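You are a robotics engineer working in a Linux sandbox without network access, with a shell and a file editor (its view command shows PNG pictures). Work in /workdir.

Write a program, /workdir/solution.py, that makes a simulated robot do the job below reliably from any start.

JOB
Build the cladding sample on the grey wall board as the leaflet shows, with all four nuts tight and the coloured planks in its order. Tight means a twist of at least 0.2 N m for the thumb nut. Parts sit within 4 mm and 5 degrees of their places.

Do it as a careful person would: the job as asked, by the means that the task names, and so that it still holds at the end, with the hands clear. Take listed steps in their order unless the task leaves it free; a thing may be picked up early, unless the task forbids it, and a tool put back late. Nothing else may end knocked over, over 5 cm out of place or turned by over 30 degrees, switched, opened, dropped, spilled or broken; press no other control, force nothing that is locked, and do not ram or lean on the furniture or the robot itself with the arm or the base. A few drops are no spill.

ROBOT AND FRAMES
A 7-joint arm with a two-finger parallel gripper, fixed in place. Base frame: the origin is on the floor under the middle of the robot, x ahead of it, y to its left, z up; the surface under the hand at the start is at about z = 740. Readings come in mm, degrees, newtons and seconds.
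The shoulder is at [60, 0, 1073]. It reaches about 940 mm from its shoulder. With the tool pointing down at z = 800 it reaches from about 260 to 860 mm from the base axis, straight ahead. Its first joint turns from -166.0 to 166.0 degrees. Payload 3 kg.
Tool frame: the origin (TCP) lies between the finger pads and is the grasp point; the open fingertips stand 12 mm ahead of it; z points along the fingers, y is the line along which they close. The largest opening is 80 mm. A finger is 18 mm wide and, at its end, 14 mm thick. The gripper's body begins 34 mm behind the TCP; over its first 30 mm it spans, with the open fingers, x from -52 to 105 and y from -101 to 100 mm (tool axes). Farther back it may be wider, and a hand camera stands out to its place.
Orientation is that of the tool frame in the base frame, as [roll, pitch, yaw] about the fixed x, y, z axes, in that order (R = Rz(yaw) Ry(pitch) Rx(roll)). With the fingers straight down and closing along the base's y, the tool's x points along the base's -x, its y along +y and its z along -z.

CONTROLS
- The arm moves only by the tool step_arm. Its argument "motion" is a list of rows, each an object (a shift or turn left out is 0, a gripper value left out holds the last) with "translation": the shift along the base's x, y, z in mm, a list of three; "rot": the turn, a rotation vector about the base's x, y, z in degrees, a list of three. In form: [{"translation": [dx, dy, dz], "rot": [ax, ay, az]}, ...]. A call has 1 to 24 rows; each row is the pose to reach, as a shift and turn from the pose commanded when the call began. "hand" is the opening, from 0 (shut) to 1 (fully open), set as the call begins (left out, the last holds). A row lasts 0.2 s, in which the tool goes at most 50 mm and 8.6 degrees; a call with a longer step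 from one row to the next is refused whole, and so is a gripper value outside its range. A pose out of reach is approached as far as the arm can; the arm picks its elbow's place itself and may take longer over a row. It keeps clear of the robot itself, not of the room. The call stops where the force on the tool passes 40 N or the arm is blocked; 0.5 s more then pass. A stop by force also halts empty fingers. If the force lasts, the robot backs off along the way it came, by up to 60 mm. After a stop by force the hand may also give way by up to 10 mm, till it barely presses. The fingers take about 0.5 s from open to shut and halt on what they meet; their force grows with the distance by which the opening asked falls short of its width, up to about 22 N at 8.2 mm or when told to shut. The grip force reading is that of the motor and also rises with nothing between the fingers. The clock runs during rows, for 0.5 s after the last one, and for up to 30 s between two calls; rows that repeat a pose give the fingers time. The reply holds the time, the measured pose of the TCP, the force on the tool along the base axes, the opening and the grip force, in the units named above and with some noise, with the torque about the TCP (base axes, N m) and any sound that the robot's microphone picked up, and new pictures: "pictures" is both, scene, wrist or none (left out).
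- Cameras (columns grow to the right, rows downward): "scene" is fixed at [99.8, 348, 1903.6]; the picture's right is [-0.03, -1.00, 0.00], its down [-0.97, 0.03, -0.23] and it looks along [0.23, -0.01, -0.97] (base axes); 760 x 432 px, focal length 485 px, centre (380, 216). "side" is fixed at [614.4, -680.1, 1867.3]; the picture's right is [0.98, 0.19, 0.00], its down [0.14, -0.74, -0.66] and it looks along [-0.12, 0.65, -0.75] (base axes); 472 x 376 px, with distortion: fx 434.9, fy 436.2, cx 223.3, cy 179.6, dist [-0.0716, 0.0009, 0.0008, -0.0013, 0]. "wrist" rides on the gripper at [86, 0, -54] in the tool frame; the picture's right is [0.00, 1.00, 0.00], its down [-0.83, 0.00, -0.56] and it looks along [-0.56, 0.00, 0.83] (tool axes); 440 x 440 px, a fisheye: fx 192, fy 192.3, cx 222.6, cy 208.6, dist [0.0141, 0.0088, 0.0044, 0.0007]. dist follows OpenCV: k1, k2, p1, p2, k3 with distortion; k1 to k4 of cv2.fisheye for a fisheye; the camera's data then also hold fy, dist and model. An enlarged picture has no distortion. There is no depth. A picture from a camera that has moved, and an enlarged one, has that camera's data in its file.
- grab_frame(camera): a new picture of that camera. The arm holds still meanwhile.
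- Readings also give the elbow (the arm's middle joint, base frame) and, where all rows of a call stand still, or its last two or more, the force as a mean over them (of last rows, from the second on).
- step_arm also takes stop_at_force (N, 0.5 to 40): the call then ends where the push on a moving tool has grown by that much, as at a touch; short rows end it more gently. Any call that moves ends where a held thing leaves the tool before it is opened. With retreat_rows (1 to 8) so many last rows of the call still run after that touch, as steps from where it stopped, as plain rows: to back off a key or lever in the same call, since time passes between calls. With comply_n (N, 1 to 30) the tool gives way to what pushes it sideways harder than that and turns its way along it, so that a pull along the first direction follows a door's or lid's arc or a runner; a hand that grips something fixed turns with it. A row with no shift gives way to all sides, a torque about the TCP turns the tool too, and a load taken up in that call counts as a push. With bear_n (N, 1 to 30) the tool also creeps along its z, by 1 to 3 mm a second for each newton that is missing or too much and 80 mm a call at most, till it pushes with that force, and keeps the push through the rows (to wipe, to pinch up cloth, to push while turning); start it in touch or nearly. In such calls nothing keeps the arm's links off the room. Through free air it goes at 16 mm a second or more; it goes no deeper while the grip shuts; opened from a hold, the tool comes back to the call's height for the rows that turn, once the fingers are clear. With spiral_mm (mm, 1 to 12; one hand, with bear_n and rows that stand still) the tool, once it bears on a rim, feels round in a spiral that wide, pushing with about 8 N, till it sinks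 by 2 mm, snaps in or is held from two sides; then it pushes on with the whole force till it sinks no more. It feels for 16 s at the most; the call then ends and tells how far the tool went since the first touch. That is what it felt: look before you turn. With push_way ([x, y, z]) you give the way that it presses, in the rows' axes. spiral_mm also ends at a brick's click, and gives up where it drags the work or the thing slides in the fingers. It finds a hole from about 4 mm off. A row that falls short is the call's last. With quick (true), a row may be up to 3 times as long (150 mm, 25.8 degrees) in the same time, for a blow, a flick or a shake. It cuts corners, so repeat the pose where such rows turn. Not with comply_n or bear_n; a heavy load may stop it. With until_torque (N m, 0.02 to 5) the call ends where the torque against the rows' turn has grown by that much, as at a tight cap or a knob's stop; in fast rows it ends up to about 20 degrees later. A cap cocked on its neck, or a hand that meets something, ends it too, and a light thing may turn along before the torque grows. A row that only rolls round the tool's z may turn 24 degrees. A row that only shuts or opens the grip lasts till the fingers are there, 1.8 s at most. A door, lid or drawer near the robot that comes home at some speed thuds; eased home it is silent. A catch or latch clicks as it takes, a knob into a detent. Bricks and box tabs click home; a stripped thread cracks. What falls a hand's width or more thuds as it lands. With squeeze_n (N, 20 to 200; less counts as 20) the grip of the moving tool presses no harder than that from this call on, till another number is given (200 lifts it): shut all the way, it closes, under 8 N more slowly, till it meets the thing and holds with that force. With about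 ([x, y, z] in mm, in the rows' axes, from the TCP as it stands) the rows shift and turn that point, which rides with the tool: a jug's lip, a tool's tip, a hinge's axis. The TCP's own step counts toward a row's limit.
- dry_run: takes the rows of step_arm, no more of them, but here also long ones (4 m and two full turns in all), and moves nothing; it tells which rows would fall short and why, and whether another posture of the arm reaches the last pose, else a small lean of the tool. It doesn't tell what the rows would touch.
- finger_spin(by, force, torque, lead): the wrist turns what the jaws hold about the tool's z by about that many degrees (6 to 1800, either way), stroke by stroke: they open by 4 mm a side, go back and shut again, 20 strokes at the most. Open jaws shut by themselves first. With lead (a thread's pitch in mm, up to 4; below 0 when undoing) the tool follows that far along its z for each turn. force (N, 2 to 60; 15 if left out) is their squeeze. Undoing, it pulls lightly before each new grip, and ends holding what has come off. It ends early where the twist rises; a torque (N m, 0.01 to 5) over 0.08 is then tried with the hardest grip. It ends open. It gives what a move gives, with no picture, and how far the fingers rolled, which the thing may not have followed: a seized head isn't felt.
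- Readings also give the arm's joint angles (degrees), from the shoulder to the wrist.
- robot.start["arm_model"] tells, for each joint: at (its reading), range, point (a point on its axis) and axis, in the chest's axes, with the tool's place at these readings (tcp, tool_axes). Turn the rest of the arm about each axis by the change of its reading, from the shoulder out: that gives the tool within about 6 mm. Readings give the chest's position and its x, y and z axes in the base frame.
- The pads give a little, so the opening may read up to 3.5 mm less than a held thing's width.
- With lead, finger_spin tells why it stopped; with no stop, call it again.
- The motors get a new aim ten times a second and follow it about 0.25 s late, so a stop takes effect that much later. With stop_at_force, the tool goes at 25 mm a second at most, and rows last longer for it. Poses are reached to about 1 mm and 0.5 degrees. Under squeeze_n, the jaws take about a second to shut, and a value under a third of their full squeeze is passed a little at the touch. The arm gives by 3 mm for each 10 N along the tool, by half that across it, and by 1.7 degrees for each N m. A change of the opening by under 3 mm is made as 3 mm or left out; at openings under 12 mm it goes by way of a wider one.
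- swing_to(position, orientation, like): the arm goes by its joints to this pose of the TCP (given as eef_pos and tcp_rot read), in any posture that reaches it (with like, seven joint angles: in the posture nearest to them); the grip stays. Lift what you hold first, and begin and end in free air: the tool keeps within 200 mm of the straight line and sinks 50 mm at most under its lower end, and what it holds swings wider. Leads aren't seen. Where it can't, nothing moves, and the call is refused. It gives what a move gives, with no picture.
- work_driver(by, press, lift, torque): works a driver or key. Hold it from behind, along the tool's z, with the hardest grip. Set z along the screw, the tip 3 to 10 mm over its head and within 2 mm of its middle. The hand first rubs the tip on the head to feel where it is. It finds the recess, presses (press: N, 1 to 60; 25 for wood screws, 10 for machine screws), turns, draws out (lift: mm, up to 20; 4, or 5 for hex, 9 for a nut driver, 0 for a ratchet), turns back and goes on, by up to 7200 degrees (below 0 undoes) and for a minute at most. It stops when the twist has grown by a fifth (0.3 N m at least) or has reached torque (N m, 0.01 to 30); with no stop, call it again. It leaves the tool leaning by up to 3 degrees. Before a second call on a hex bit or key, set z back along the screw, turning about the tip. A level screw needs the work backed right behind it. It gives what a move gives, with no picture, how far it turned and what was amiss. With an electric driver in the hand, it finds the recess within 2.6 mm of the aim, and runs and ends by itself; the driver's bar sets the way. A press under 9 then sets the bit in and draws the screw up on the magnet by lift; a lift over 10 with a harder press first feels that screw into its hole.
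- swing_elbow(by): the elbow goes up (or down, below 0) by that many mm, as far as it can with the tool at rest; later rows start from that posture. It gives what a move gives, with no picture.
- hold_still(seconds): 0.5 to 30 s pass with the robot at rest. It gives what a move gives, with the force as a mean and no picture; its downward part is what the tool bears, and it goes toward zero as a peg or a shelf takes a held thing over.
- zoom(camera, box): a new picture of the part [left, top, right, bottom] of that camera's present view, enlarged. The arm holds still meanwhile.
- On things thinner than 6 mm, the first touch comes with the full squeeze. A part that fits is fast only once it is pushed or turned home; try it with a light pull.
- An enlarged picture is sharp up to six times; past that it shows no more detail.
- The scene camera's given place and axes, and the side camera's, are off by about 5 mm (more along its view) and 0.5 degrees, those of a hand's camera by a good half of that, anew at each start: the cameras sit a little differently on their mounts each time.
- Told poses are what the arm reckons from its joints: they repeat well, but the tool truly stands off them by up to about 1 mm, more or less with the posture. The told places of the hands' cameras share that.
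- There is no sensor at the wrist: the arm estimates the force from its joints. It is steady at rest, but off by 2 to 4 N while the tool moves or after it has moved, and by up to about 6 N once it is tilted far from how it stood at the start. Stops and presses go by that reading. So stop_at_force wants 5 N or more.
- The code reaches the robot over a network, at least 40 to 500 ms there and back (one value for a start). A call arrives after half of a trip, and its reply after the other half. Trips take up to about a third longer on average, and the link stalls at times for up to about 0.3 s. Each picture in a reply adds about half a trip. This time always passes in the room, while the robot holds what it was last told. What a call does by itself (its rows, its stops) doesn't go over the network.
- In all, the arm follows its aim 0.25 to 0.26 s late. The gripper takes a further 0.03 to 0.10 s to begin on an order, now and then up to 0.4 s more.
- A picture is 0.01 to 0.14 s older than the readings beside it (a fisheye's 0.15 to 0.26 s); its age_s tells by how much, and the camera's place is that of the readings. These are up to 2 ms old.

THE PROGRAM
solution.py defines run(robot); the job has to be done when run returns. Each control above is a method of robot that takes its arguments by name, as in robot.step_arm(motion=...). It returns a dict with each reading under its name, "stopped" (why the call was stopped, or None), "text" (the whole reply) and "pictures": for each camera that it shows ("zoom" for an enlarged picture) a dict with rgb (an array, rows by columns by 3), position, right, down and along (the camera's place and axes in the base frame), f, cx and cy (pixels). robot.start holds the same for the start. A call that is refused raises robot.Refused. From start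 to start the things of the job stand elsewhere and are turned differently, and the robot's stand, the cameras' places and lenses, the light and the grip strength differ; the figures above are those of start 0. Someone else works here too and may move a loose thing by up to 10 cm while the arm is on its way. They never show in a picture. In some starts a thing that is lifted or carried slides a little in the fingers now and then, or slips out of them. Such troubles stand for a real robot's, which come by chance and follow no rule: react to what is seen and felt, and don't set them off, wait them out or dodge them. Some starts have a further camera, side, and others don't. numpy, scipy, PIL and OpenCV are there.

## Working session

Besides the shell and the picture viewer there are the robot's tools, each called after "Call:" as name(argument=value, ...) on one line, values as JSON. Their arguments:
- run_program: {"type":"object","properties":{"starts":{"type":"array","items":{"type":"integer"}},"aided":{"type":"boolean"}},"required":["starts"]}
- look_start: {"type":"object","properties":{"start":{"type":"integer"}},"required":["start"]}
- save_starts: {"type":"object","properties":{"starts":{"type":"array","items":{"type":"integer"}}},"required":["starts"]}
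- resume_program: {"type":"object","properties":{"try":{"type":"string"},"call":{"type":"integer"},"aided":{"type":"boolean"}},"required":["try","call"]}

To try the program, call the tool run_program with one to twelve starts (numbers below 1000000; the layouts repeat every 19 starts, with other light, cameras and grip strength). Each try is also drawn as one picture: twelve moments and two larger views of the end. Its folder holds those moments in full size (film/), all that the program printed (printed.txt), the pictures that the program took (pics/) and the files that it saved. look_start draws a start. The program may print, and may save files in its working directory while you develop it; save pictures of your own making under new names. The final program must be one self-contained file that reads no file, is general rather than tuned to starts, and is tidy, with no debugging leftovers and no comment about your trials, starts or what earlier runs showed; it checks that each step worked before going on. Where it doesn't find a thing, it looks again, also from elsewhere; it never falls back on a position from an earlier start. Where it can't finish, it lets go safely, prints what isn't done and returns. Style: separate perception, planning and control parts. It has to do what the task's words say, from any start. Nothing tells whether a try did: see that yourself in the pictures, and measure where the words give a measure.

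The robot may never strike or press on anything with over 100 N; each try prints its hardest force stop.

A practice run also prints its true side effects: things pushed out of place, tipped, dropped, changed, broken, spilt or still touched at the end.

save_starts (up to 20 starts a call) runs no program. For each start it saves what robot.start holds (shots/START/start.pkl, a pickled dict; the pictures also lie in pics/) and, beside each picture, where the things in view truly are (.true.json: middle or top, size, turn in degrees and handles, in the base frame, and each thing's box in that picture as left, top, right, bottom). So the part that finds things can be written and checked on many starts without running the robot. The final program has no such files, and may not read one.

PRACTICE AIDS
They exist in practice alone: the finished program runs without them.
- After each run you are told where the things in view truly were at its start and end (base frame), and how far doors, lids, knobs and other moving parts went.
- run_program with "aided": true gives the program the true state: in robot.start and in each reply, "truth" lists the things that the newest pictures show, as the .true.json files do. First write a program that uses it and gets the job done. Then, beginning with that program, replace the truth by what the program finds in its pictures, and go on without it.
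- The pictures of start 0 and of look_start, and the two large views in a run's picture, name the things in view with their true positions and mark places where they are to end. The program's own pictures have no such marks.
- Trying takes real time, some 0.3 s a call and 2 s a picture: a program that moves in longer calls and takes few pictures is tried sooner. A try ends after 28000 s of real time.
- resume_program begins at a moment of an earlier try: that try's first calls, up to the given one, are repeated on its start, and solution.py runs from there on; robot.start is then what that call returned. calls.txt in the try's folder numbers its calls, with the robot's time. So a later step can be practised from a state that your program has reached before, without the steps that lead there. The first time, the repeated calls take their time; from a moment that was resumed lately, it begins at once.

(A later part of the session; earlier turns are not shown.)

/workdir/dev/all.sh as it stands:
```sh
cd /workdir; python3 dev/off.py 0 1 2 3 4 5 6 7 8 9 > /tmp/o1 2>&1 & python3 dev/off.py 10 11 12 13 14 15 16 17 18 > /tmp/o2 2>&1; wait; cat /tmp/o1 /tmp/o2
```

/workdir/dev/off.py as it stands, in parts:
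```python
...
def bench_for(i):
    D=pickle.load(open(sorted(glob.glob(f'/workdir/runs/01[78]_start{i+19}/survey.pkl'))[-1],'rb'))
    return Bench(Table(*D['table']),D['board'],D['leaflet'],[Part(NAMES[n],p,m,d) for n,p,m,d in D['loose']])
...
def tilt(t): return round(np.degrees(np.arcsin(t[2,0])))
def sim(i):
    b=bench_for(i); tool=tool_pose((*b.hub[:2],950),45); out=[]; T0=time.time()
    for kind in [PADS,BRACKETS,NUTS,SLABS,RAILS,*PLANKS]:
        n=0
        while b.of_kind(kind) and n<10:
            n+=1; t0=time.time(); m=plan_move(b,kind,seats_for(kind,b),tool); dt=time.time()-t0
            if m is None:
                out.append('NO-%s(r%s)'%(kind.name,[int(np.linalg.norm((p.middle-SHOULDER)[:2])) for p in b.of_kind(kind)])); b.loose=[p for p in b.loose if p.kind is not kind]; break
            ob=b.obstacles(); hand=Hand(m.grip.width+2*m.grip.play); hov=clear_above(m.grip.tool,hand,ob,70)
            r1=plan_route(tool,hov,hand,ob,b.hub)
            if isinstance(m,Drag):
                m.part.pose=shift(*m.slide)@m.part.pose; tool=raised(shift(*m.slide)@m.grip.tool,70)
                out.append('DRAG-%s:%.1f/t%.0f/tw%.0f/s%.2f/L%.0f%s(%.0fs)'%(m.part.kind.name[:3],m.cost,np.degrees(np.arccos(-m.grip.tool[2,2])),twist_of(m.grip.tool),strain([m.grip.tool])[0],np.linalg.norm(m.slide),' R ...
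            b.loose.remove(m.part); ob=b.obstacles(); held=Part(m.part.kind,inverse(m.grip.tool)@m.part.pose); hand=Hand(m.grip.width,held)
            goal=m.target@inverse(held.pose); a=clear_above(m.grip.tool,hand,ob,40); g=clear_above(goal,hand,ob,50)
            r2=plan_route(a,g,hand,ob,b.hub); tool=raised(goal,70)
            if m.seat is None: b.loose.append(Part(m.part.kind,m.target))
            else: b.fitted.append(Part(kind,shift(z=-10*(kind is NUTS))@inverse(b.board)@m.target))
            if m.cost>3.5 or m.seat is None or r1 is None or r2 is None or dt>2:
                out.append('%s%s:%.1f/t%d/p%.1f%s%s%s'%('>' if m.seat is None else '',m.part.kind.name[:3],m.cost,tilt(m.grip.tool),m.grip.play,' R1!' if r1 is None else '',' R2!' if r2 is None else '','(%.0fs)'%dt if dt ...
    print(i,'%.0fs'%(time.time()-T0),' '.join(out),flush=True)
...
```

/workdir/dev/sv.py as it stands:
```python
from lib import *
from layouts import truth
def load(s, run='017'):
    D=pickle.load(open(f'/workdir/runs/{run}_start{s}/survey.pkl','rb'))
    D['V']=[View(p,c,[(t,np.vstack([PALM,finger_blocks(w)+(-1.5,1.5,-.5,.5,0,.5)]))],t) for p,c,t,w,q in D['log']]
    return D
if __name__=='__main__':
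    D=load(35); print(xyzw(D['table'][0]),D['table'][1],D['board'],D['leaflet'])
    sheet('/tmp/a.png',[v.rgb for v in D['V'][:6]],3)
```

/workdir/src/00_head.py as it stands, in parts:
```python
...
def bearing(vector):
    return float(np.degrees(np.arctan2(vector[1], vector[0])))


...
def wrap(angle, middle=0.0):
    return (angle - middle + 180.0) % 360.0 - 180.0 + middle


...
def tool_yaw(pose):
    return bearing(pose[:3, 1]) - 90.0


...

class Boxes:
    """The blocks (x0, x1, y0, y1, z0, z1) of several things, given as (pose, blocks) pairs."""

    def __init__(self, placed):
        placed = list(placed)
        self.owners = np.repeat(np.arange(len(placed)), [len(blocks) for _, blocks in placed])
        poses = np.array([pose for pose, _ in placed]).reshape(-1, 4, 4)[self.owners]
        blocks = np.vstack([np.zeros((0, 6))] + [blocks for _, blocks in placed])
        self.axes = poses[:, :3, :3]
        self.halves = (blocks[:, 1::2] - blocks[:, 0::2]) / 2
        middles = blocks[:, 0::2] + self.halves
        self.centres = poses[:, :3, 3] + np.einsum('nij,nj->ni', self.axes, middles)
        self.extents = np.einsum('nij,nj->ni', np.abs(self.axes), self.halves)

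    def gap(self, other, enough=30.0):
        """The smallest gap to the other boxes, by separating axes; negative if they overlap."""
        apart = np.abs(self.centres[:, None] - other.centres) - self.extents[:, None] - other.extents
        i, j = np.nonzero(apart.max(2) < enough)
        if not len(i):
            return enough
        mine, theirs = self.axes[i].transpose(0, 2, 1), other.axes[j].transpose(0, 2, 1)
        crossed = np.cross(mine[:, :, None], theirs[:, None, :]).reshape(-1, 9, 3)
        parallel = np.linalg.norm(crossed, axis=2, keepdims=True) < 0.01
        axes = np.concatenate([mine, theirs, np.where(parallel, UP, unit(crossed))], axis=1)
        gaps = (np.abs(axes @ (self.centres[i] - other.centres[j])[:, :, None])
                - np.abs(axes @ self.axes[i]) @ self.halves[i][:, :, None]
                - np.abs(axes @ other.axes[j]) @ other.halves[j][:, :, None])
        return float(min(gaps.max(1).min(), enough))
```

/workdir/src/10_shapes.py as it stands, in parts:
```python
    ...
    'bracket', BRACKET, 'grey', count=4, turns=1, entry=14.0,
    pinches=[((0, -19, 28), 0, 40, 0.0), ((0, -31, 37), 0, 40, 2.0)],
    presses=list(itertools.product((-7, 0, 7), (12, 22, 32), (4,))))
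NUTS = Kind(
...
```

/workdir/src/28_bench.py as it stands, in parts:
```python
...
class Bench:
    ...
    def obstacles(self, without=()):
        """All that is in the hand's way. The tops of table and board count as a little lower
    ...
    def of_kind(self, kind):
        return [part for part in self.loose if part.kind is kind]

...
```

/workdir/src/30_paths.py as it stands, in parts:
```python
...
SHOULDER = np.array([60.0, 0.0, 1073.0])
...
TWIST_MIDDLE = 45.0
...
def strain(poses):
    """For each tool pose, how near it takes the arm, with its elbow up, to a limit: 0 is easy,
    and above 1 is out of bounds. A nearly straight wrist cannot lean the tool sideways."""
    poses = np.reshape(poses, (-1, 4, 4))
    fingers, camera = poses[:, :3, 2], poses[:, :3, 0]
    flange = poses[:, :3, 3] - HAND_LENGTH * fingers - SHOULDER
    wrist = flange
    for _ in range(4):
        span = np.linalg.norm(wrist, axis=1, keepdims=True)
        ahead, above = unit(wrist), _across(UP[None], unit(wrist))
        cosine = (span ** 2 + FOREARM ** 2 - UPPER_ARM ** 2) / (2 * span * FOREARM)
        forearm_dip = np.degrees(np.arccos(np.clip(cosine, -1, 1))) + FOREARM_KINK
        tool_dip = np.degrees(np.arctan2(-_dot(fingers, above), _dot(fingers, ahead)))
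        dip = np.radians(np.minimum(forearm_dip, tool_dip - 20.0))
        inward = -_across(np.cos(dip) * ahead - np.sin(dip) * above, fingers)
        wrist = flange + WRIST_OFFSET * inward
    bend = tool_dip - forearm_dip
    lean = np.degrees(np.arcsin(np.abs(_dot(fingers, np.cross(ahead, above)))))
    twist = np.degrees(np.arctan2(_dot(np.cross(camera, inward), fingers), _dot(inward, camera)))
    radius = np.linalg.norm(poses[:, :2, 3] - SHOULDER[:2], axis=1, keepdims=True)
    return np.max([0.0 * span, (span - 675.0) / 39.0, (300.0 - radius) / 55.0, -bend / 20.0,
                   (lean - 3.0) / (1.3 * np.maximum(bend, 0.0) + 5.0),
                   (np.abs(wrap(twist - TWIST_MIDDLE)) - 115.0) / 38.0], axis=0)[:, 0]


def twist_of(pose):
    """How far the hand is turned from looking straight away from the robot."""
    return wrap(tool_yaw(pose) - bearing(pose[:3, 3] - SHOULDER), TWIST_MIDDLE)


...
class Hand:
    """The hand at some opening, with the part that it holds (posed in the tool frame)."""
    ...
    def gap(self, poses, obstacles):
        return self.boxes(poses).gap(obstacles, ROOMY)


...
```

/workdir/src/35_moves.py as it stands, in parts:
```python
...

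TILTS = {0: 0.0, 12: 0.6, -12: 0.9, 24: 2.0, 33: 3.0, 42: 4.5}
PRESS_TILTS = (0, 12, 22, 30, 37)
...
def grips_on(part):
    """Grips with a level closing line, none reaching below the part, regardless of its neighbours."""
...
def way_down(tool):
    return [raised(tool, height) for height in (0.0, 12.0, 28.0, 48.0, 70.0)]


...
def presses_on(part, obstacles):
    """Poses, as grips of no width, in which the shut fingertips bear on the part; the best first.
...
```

View /tmp/a.png

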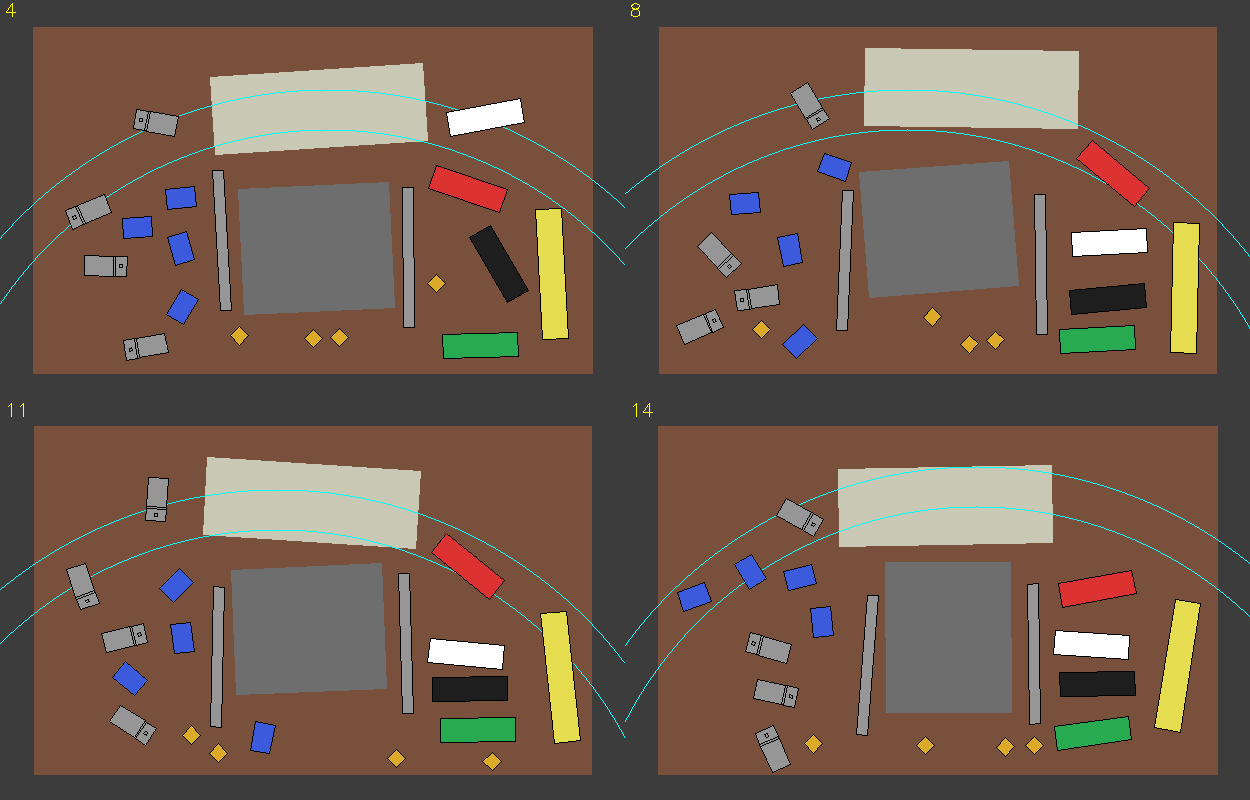

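```bash
cd /workdir; python3 - <<'E'
p='src/30_paths.py'; s=open(p).read()
s=s.replace('''    radius = np.linalg.norm(poses[:, :2, 3] - SHOULDER[:2], axis=1, keepdims=True)
    return np.max([0.0 * span, (span - 675.0) / 39.0, (300.0 - radius) / 55.0, -bend / 20.0,
                   (lean - 3.0) / (1.3 * np.maximum(bend, 0.0) + 5.0),
                   (np.abs(wrap(twist - TWIST_MIDDLE)) - 115.0) / 38.0], axis=0)[:, 0]


def twist_of(pose):
    """How far the hand is turned from looking straight away from the robot."""
    return wrap(tool_yaw(pose) - bearing(pose[:3, 3] - SHOULDER), TWIST_MIDDLE)
''','''    radius = np.linalg.norm(poses[:, :2, 3] - SHOULDER[:2], axis=1, keepdims=True)
    wound = np.maximum(np.abs(wrap(twist - TWIST_MIDDLE)), np.abs(twist_of(poses) - TWIST_MIDDLE)[:, None])
    return np.max([0.0 * span, (span - 675.0) / 39.0, (300.0 - radius) / 55.0, -bend / 20.0,
                   (lean - 3.0) / (1.3 * np.maximum(bend, 0.0) + 5.0), (wound - 115.0) / 38.0], axis=0)[:, 0]


def twist_of(pose):
    """How far the hand is turned from looking straight away from the robot."""
    return wrap(tool_yaw(pose) - bearing(pose[..., :3, 3] - SHOULDER), TWIST_MIDDLE)
''')
open(p,'w').write(s)
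p='src/00_head.py'; s=open(p).read()
s=s.replace("    return float(np.degrees(np.arctan2(vector[1], vector[0])))","    return np.degrees(np.arctan2(vector[..., 1], vector[..., 0]))")
s=s.replace("    return bearing(pose[:3, 1]) - 90.0","    return bearing(pose[..., :3, 1]) - 90.0")
s=s.replace("float)\n\n\n\nclass Boxes","float)\n\n\nclass Boxes")
open(p,'w').write(s)
E
cat > dev/t9.py <<'E'
from off import *
BRACKETS.pinches=BRACKETS.pinches+[((0,-30.5,50),y,6,4.0) for y in range(0,180,15)]
for i in (4,6,8,11,14):
    b=bench_for(i); p=max(b.of_kind(BRACKETS),key=lambda p:np.linalg.norm(p.middle-SHOULDER)); ob=b.obstacles(without=b.loose)
    print(i,[(g.width,tilt(g.tool),round(twist_of(g.tool)),round(strain([g.tool])[0],2),round(Hand(g.width+8).gap(way_down(g.tool),ob),1)) for g in grips_on(p)])
    print('   ',[(round(g.cost,1),round(strain([g.tool])[0],2),round(twist_of(g.tool))) for g,_ in presses_on(p,ob)])
E
python3 dev/t9.py | sed 's/np.float64//g'
```

```text
4 [(6, 42, 159, (0.99), 12.0), (6, 42, 175, (0.86), 12.0)]
    [((5.5), (0.96), -75)]
6 [(40, 0, 170, (0.78), -17.4), (40, 12, 170, (0.27), -5.9), (40, 24, 170, (0.27), -1.9), (40, 33, 170, (0.27), 1.3), (40, 42, 170, (0.67), 6.6), (40, 0, -10, (0.78), -17.4), (40, -12, -10, (0.0), -5.9), (40, 0, 170, (0.45), -4.0), (40, 12, 170, (0.27), -2.0), (40, 24, 170, (0.26), 1.3), (40, 33, 170, (0.35), 5.9), (40, 42, 170, (0.69), 10.9), (40, 0, -10, (0.45), -4.0), (40, -12, -10, (0.0), 0.8), (6, 0, 170, (0.43), -1.8), (6, 12, 170, (0.27), 0.5), (6, 24, 170, (0.26), 4.2), (6, 33, 170, (0.3), 11.9), (6, 42, 170, (0.69), 12.0), (6, 0, -10, (0.43), -1.8), (6, -12, -10, (0.0), 6.9), (6, 0, 185, (0.66), -14.9), (6, 12, 185, (0.7), -4.5), (6, 24, 185, (0.79), 4.6), (6, 33, 185, (0.83), 9.8), (6, 42, 185, (0.86), 12.0), (6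, 0, 5, (0.43), -14.9), (6, -12, 5, (0.0), -4.5), (6, 0, 20, (0.43), -25.5), (6, -12, 20, (0.02), -19.1), (6, 0, 35, (0.43), -25.9), (6, -12, 35, (0.07), -26.2), (6, 0, 50, (0.43), -12.8), (6, -12, 50, (0.1), -28.5), (6, 0, 65, (0.43), -0.2), (6, 12, 65, (0.93), 7.5), (6, -12, 65, (0.12), -12.2), (6, 0, -100, (0.79), 0.2), (6, 12, -100, (0.79), -11.3), (6, 24, -100, (0.78), -25.8), (6, 33, -100, (0.78), -32.3), (6, 42, -100, (0.78), -38.2), (6, 0, 80, (0.43), -21.8), (6, 12, 80, (0.66), -8.0), (6, -12, 80, (0.3), -35.4), (6, 24, 80, (0.98), 5.5), (6, 0, -85, (0.43), 10.5), (6, 12, -85, (0.57), -1.3), (6, -12, -85, (0.66), 12.0), (6, 24, -85, (0.81), -20.5), (6, 0, 95, (0.43), -37.2), (6, 12, 95, (0.39), -19.5), (6, -12, 95, (0.57), -51.1), (6, 24, 95, (0.45), 1.4), (6, 33, 95, (0.55), 12.0), (6, 42, 95, (0.69), 12.0), (6, 0, -70, (0.43), 12.0), (6, 12, -70, (0.85), 3.0), (6, -12, -70, (0.29), 12.0), (6, 0, 110, (0.43), -30.3), (6, 12, 110, (0.12), -10.9), (6, -12, 110, (0.85), -46.1), (6, 24, 110, (0.32), 11.2), (6, 33, 110, (0.49), 12.0), (6, 42, 110, (0.68), 12.0), (6, 0, -55, (0.43), 12.0), (6, -12, -55, (0.11), 12.0), (6, 0, 125, (0.43), -28.4), (6, 12, 125, (0.11), -8.0), (6, 24, 125, (0.35), 12.0), (6, 33, 125, (0.61), 12.0), (6, 0, -40, (0.43), 12.0), (6, -12, -40, (0.08), 12.0), (6, 0, 140, (0.43), -31.4), (6, 12, 140, (0.08), -10.5), (6, 24, 140, (0.32), 12.0), (6, 33, 140, (0.7), 12.0), (6, 0, -25, (0.43), 3.5), (6, -12, -25, (0.04), 12.0), (6, 0, 155, (0.43), -16.6), (6, 12, 155, (0.04), -16.1), (6, 24, 155, (0.22), 4.5), (6, 33, 155, (0.74), 12.0)]
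    []
8 [(40, -12, 19, (0.9), -17.2), (6, -12, 19, (0.86), -12.9), (6, -12, 34, (0.99), -18.3), (6, 24, 124, (0.83), 12.0), (6, 33, 124, (0.63), 12.0), (6, 42, 124, (0.73), 12.0), (6, 24, 139, (0.47), 11.7), (6, 33, 139, (0.49), 12.0), (6, 42, 139, (0.98), 12.0), (6, -12, -26, (0.91), 12.0), (6, 12, 154, (0.91), 4.8), (6, 24, 154, (0.21), 8.3), (6, 33, 154, (0.4), 12.0), (6, -12, -11, (0.82), 12.0), (6, 12, 169, (0.82), 12.0), (6, 24, 169, (0.25), 12.0), (6, 33, 169, (0.25), 12.0), (6, 42, 169, (0.78), 12.0), (6, -12, 4, (0.81), -8.3), (6, 12, 184, (0.81), -8.3), (6, 24, 184, (0.74), 2.2), (6, 33, 184, (0.79), 8.0), (6, 42, 184, (0.82), 12.0)]
    []
11 [(40, 33, 160, (0.74), -5.8), (40, 42, 160, (0.66), -0.3), (40, 24, 160, (0.78), 2.9), (40, 33, 160, (0.43), 9.1), (40, 42, 160, (0.87), 12.0), (6, 24, 160, (0.73), 9.0), (6, 33, 160, (0.37), 12.0), (6, 42, 160, (0.83), 12.0), (6, 24, 175, (0.62), -13.7), (6, 33, 175, (0.39), -7.8), (6, 42, 175, (0.39), -2.5), (6, 24, 190, (0.95), -20.6), (6, 42, 130, (0.85), 12.0), (6, 24, 145, (0.95), 9.1), (6, 33, 145, (0.63), 12.0), (6, 42, 145, (0.81), 12.0)]
    []
14 [(40, -12, 37, (0.83), -55.8), (6, -12, 37, (0.8), -55.4), (6, -12, 52, (0.99), -40.3), (6, 24, 112, (0.99), -26.9), (6, 33, 112, (0.89), -9.2), (6, 42, 112, (0.85), 9.1), (6, 24, 127, (0.56), -29.6), (6, 33, 127, (0.49), -11.6), (6, 42, 127, (0.81), 6.8), (6, -12, -38, (0.81), -20.6), (6, 12, 142, (0.81), -40.8), (6, 24, 142, (0.25), -35.2), (6, 33, 142, (0.51), -17.0), (6, -12, -23, (0.67), -17.7), (6, 12, 157, (0.67), -18.1), (6, 24, 157, (0.16), -18.0), (6, 33, 157, (0.41), -17.9), (6, -12, -8, (0.6), -31.7), (6, 12, 172, (0.6), -31.7), (6, 24, 172, (0.32), -21.0), (6, 33, 172, (0.32), -15.3), (6, 42, 172, (0.44), -12.8), (6, -12, 7, (0.6), -51.4), (6, 12, 187, (0.75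), -51.4), (6, 24, 187, (0.87), -42.0), (6, 33, 187, (0.95), -36.7), (6, 42, 187, (0.98), -31.9), (6, -12, 22, (0.67), -63.5)]
    []
```

```bash
cd /workdir; python3 - <<'E'
p='src/10_shapes.py'; s=open(p).read()
s=s.replace("((0, -31, 37), 0, 40, 2.0)],","((0, -31, 37), 0, 40, 2.0)]\n    + [((0, -30.5, 48), yaw, 6, 6.0) for yaw in range(0, 180, 15)],")
open(p,'w').write(s)
p='src/35_moves.py'; s=open(p).read()
s=s.replace("TILTS = {0: 0.0, 12: 0.6, -12: 0.9, 24: 2.0, 33: 3.0, 42: 4.5}","TILTS = {0: 0.0, 12: 0.6, -12: 0.9, 24: 2.0, -23: 2.4, 33: 3.0, -32: 3.6, 42: 4.5}")
open(p,'w').write(s)
p='dev/off.py'; s=open(p).read()
s=s.replace("out.append('%s%s:%.1f/t%d/p%.1f%s%s%s'%('>' if m.seat is None else '',m.part.kind.name[:3],","out.append('%s%s:%.1f/t%d/p%.1f%s%s%s'%('>' if m.seat is None else '',m.part.kind.name[:3]+'PIN'*(m.grip.width==6),")
open(p,'w').write(s)
E
bash dev/all.sh
```

```text
0 4s DRAG-pad:0.9/t0/tw40/s0.00/L60(1s)
1 3s DRAG-pad:3.9/t22/tw-28/s0.48/L90(1s) >braPIN:11.1/t33/p6.0
2 3s bra:3.9/t-12/p6.0 >red:4.7/t24/p6.0 bla:3.8/t0/p6.0
3 3s pad:6.9/t24/p6.0 >braPIN:10.1/t-23/p6.0 red:6.7/t-12/p6.0
4 3s >braPIN:14.0/t42/p6.0 DRAG-whi:9.0/t37/tw182/s0.88/L90(1s) whi:4.6/t24/p6.0
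5 6s pad:3.5/t12/p6.0 >braPIN:8.8/t-23/p6.0 >braPIN:8.4/t-12/p6.0 DRAG-sla:3.8/t22/tw0/s0.23/L60(1s) sla:7.5/t-12/p2.6 gre:3.6/t0/p6.0 >red:7.6/t-23/p6.0
6 3s >bra:4.7/t-23/p6.0
7 4s pad:3.7/t12/p6.0 rai:3.7/t0/p2.9 DRAG-whi:3.6/t22/tw0/s0.43/L60(1s) gre:3.7/t0/p6.0
8 4s >braPIN:8.7/t12/p6.0 DRAG-red:1.8/t22/tw0/s0.00/L60(1s)
9 16s >bra:0.8/t0/p6.0 DRAG-bra:1.5/t12/tw18/s0.04/L35(5s) DRAG-bra:0.9/t0/tw49/s0.00/L35(5s) DRAG-pad:9.2/t30/tw186/s0.87/L125(1s) pad:4.9/t12/p6.0 >braPIN:6.3/t0/p6.0 gre:3.8/t0/p6.0 >red:7.2/t-23/p6.0
10 4s >braPIN:7.1/t0/p6.0 bra:5.2/t-23/p6.0 DRAG-red:3.1/t37/tw0/s0.15/L90(1s)
11 4s bra:6.6/t33/p6.0 >braPIN:6.2/t0/p6.0 DRAG-red:1.8/t22/tw0/s0.00/L60(1s)
12 3s pad:4.6/t-12/p6.0 >braPIN:6.2/t0/p6.0 gre:3.5/t0/p6.0 red:4.9/t-12/p6.0
13 3s >pad:5.1/t-23/p6.0 >braPIN:10.4/t24/p6.0 red:3.8/t0/p6.0
14 5s DRAG-pad:5.0/t22/tw49/s0.63/L60(2s) pad:3.9/t-12/p6.0 >braPIN:11.2/t-32/p6.0 gre:3.6/t0/p6.0
15 4s >braPIN:9.1/t-23/p6.0 DRAG-red:2.7/t37/tw0/s0.06/L90(1s)
16 3s bra:4.1/t-12/p6.0 >bra:5.8/t-32/p6.0 >red:4.9/t-12/p6.0
17 4s DRAG-pad:1.5/t0/tw30/s0.00/L35(1s) >pad:0.8/t0/p6.0 pad:4.6/t12/p6.0 >bra:7.0/t-32/p6.0 red:4.4/t0/p6.0
18 4s >bra:1.1/t12/p6.0 >pad:6.4/t24/p6.0 >braPIN:8.2/t12/p6.0 DRAG-red:2.5/t22/tw-1/s0.12/L90(1s)
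```

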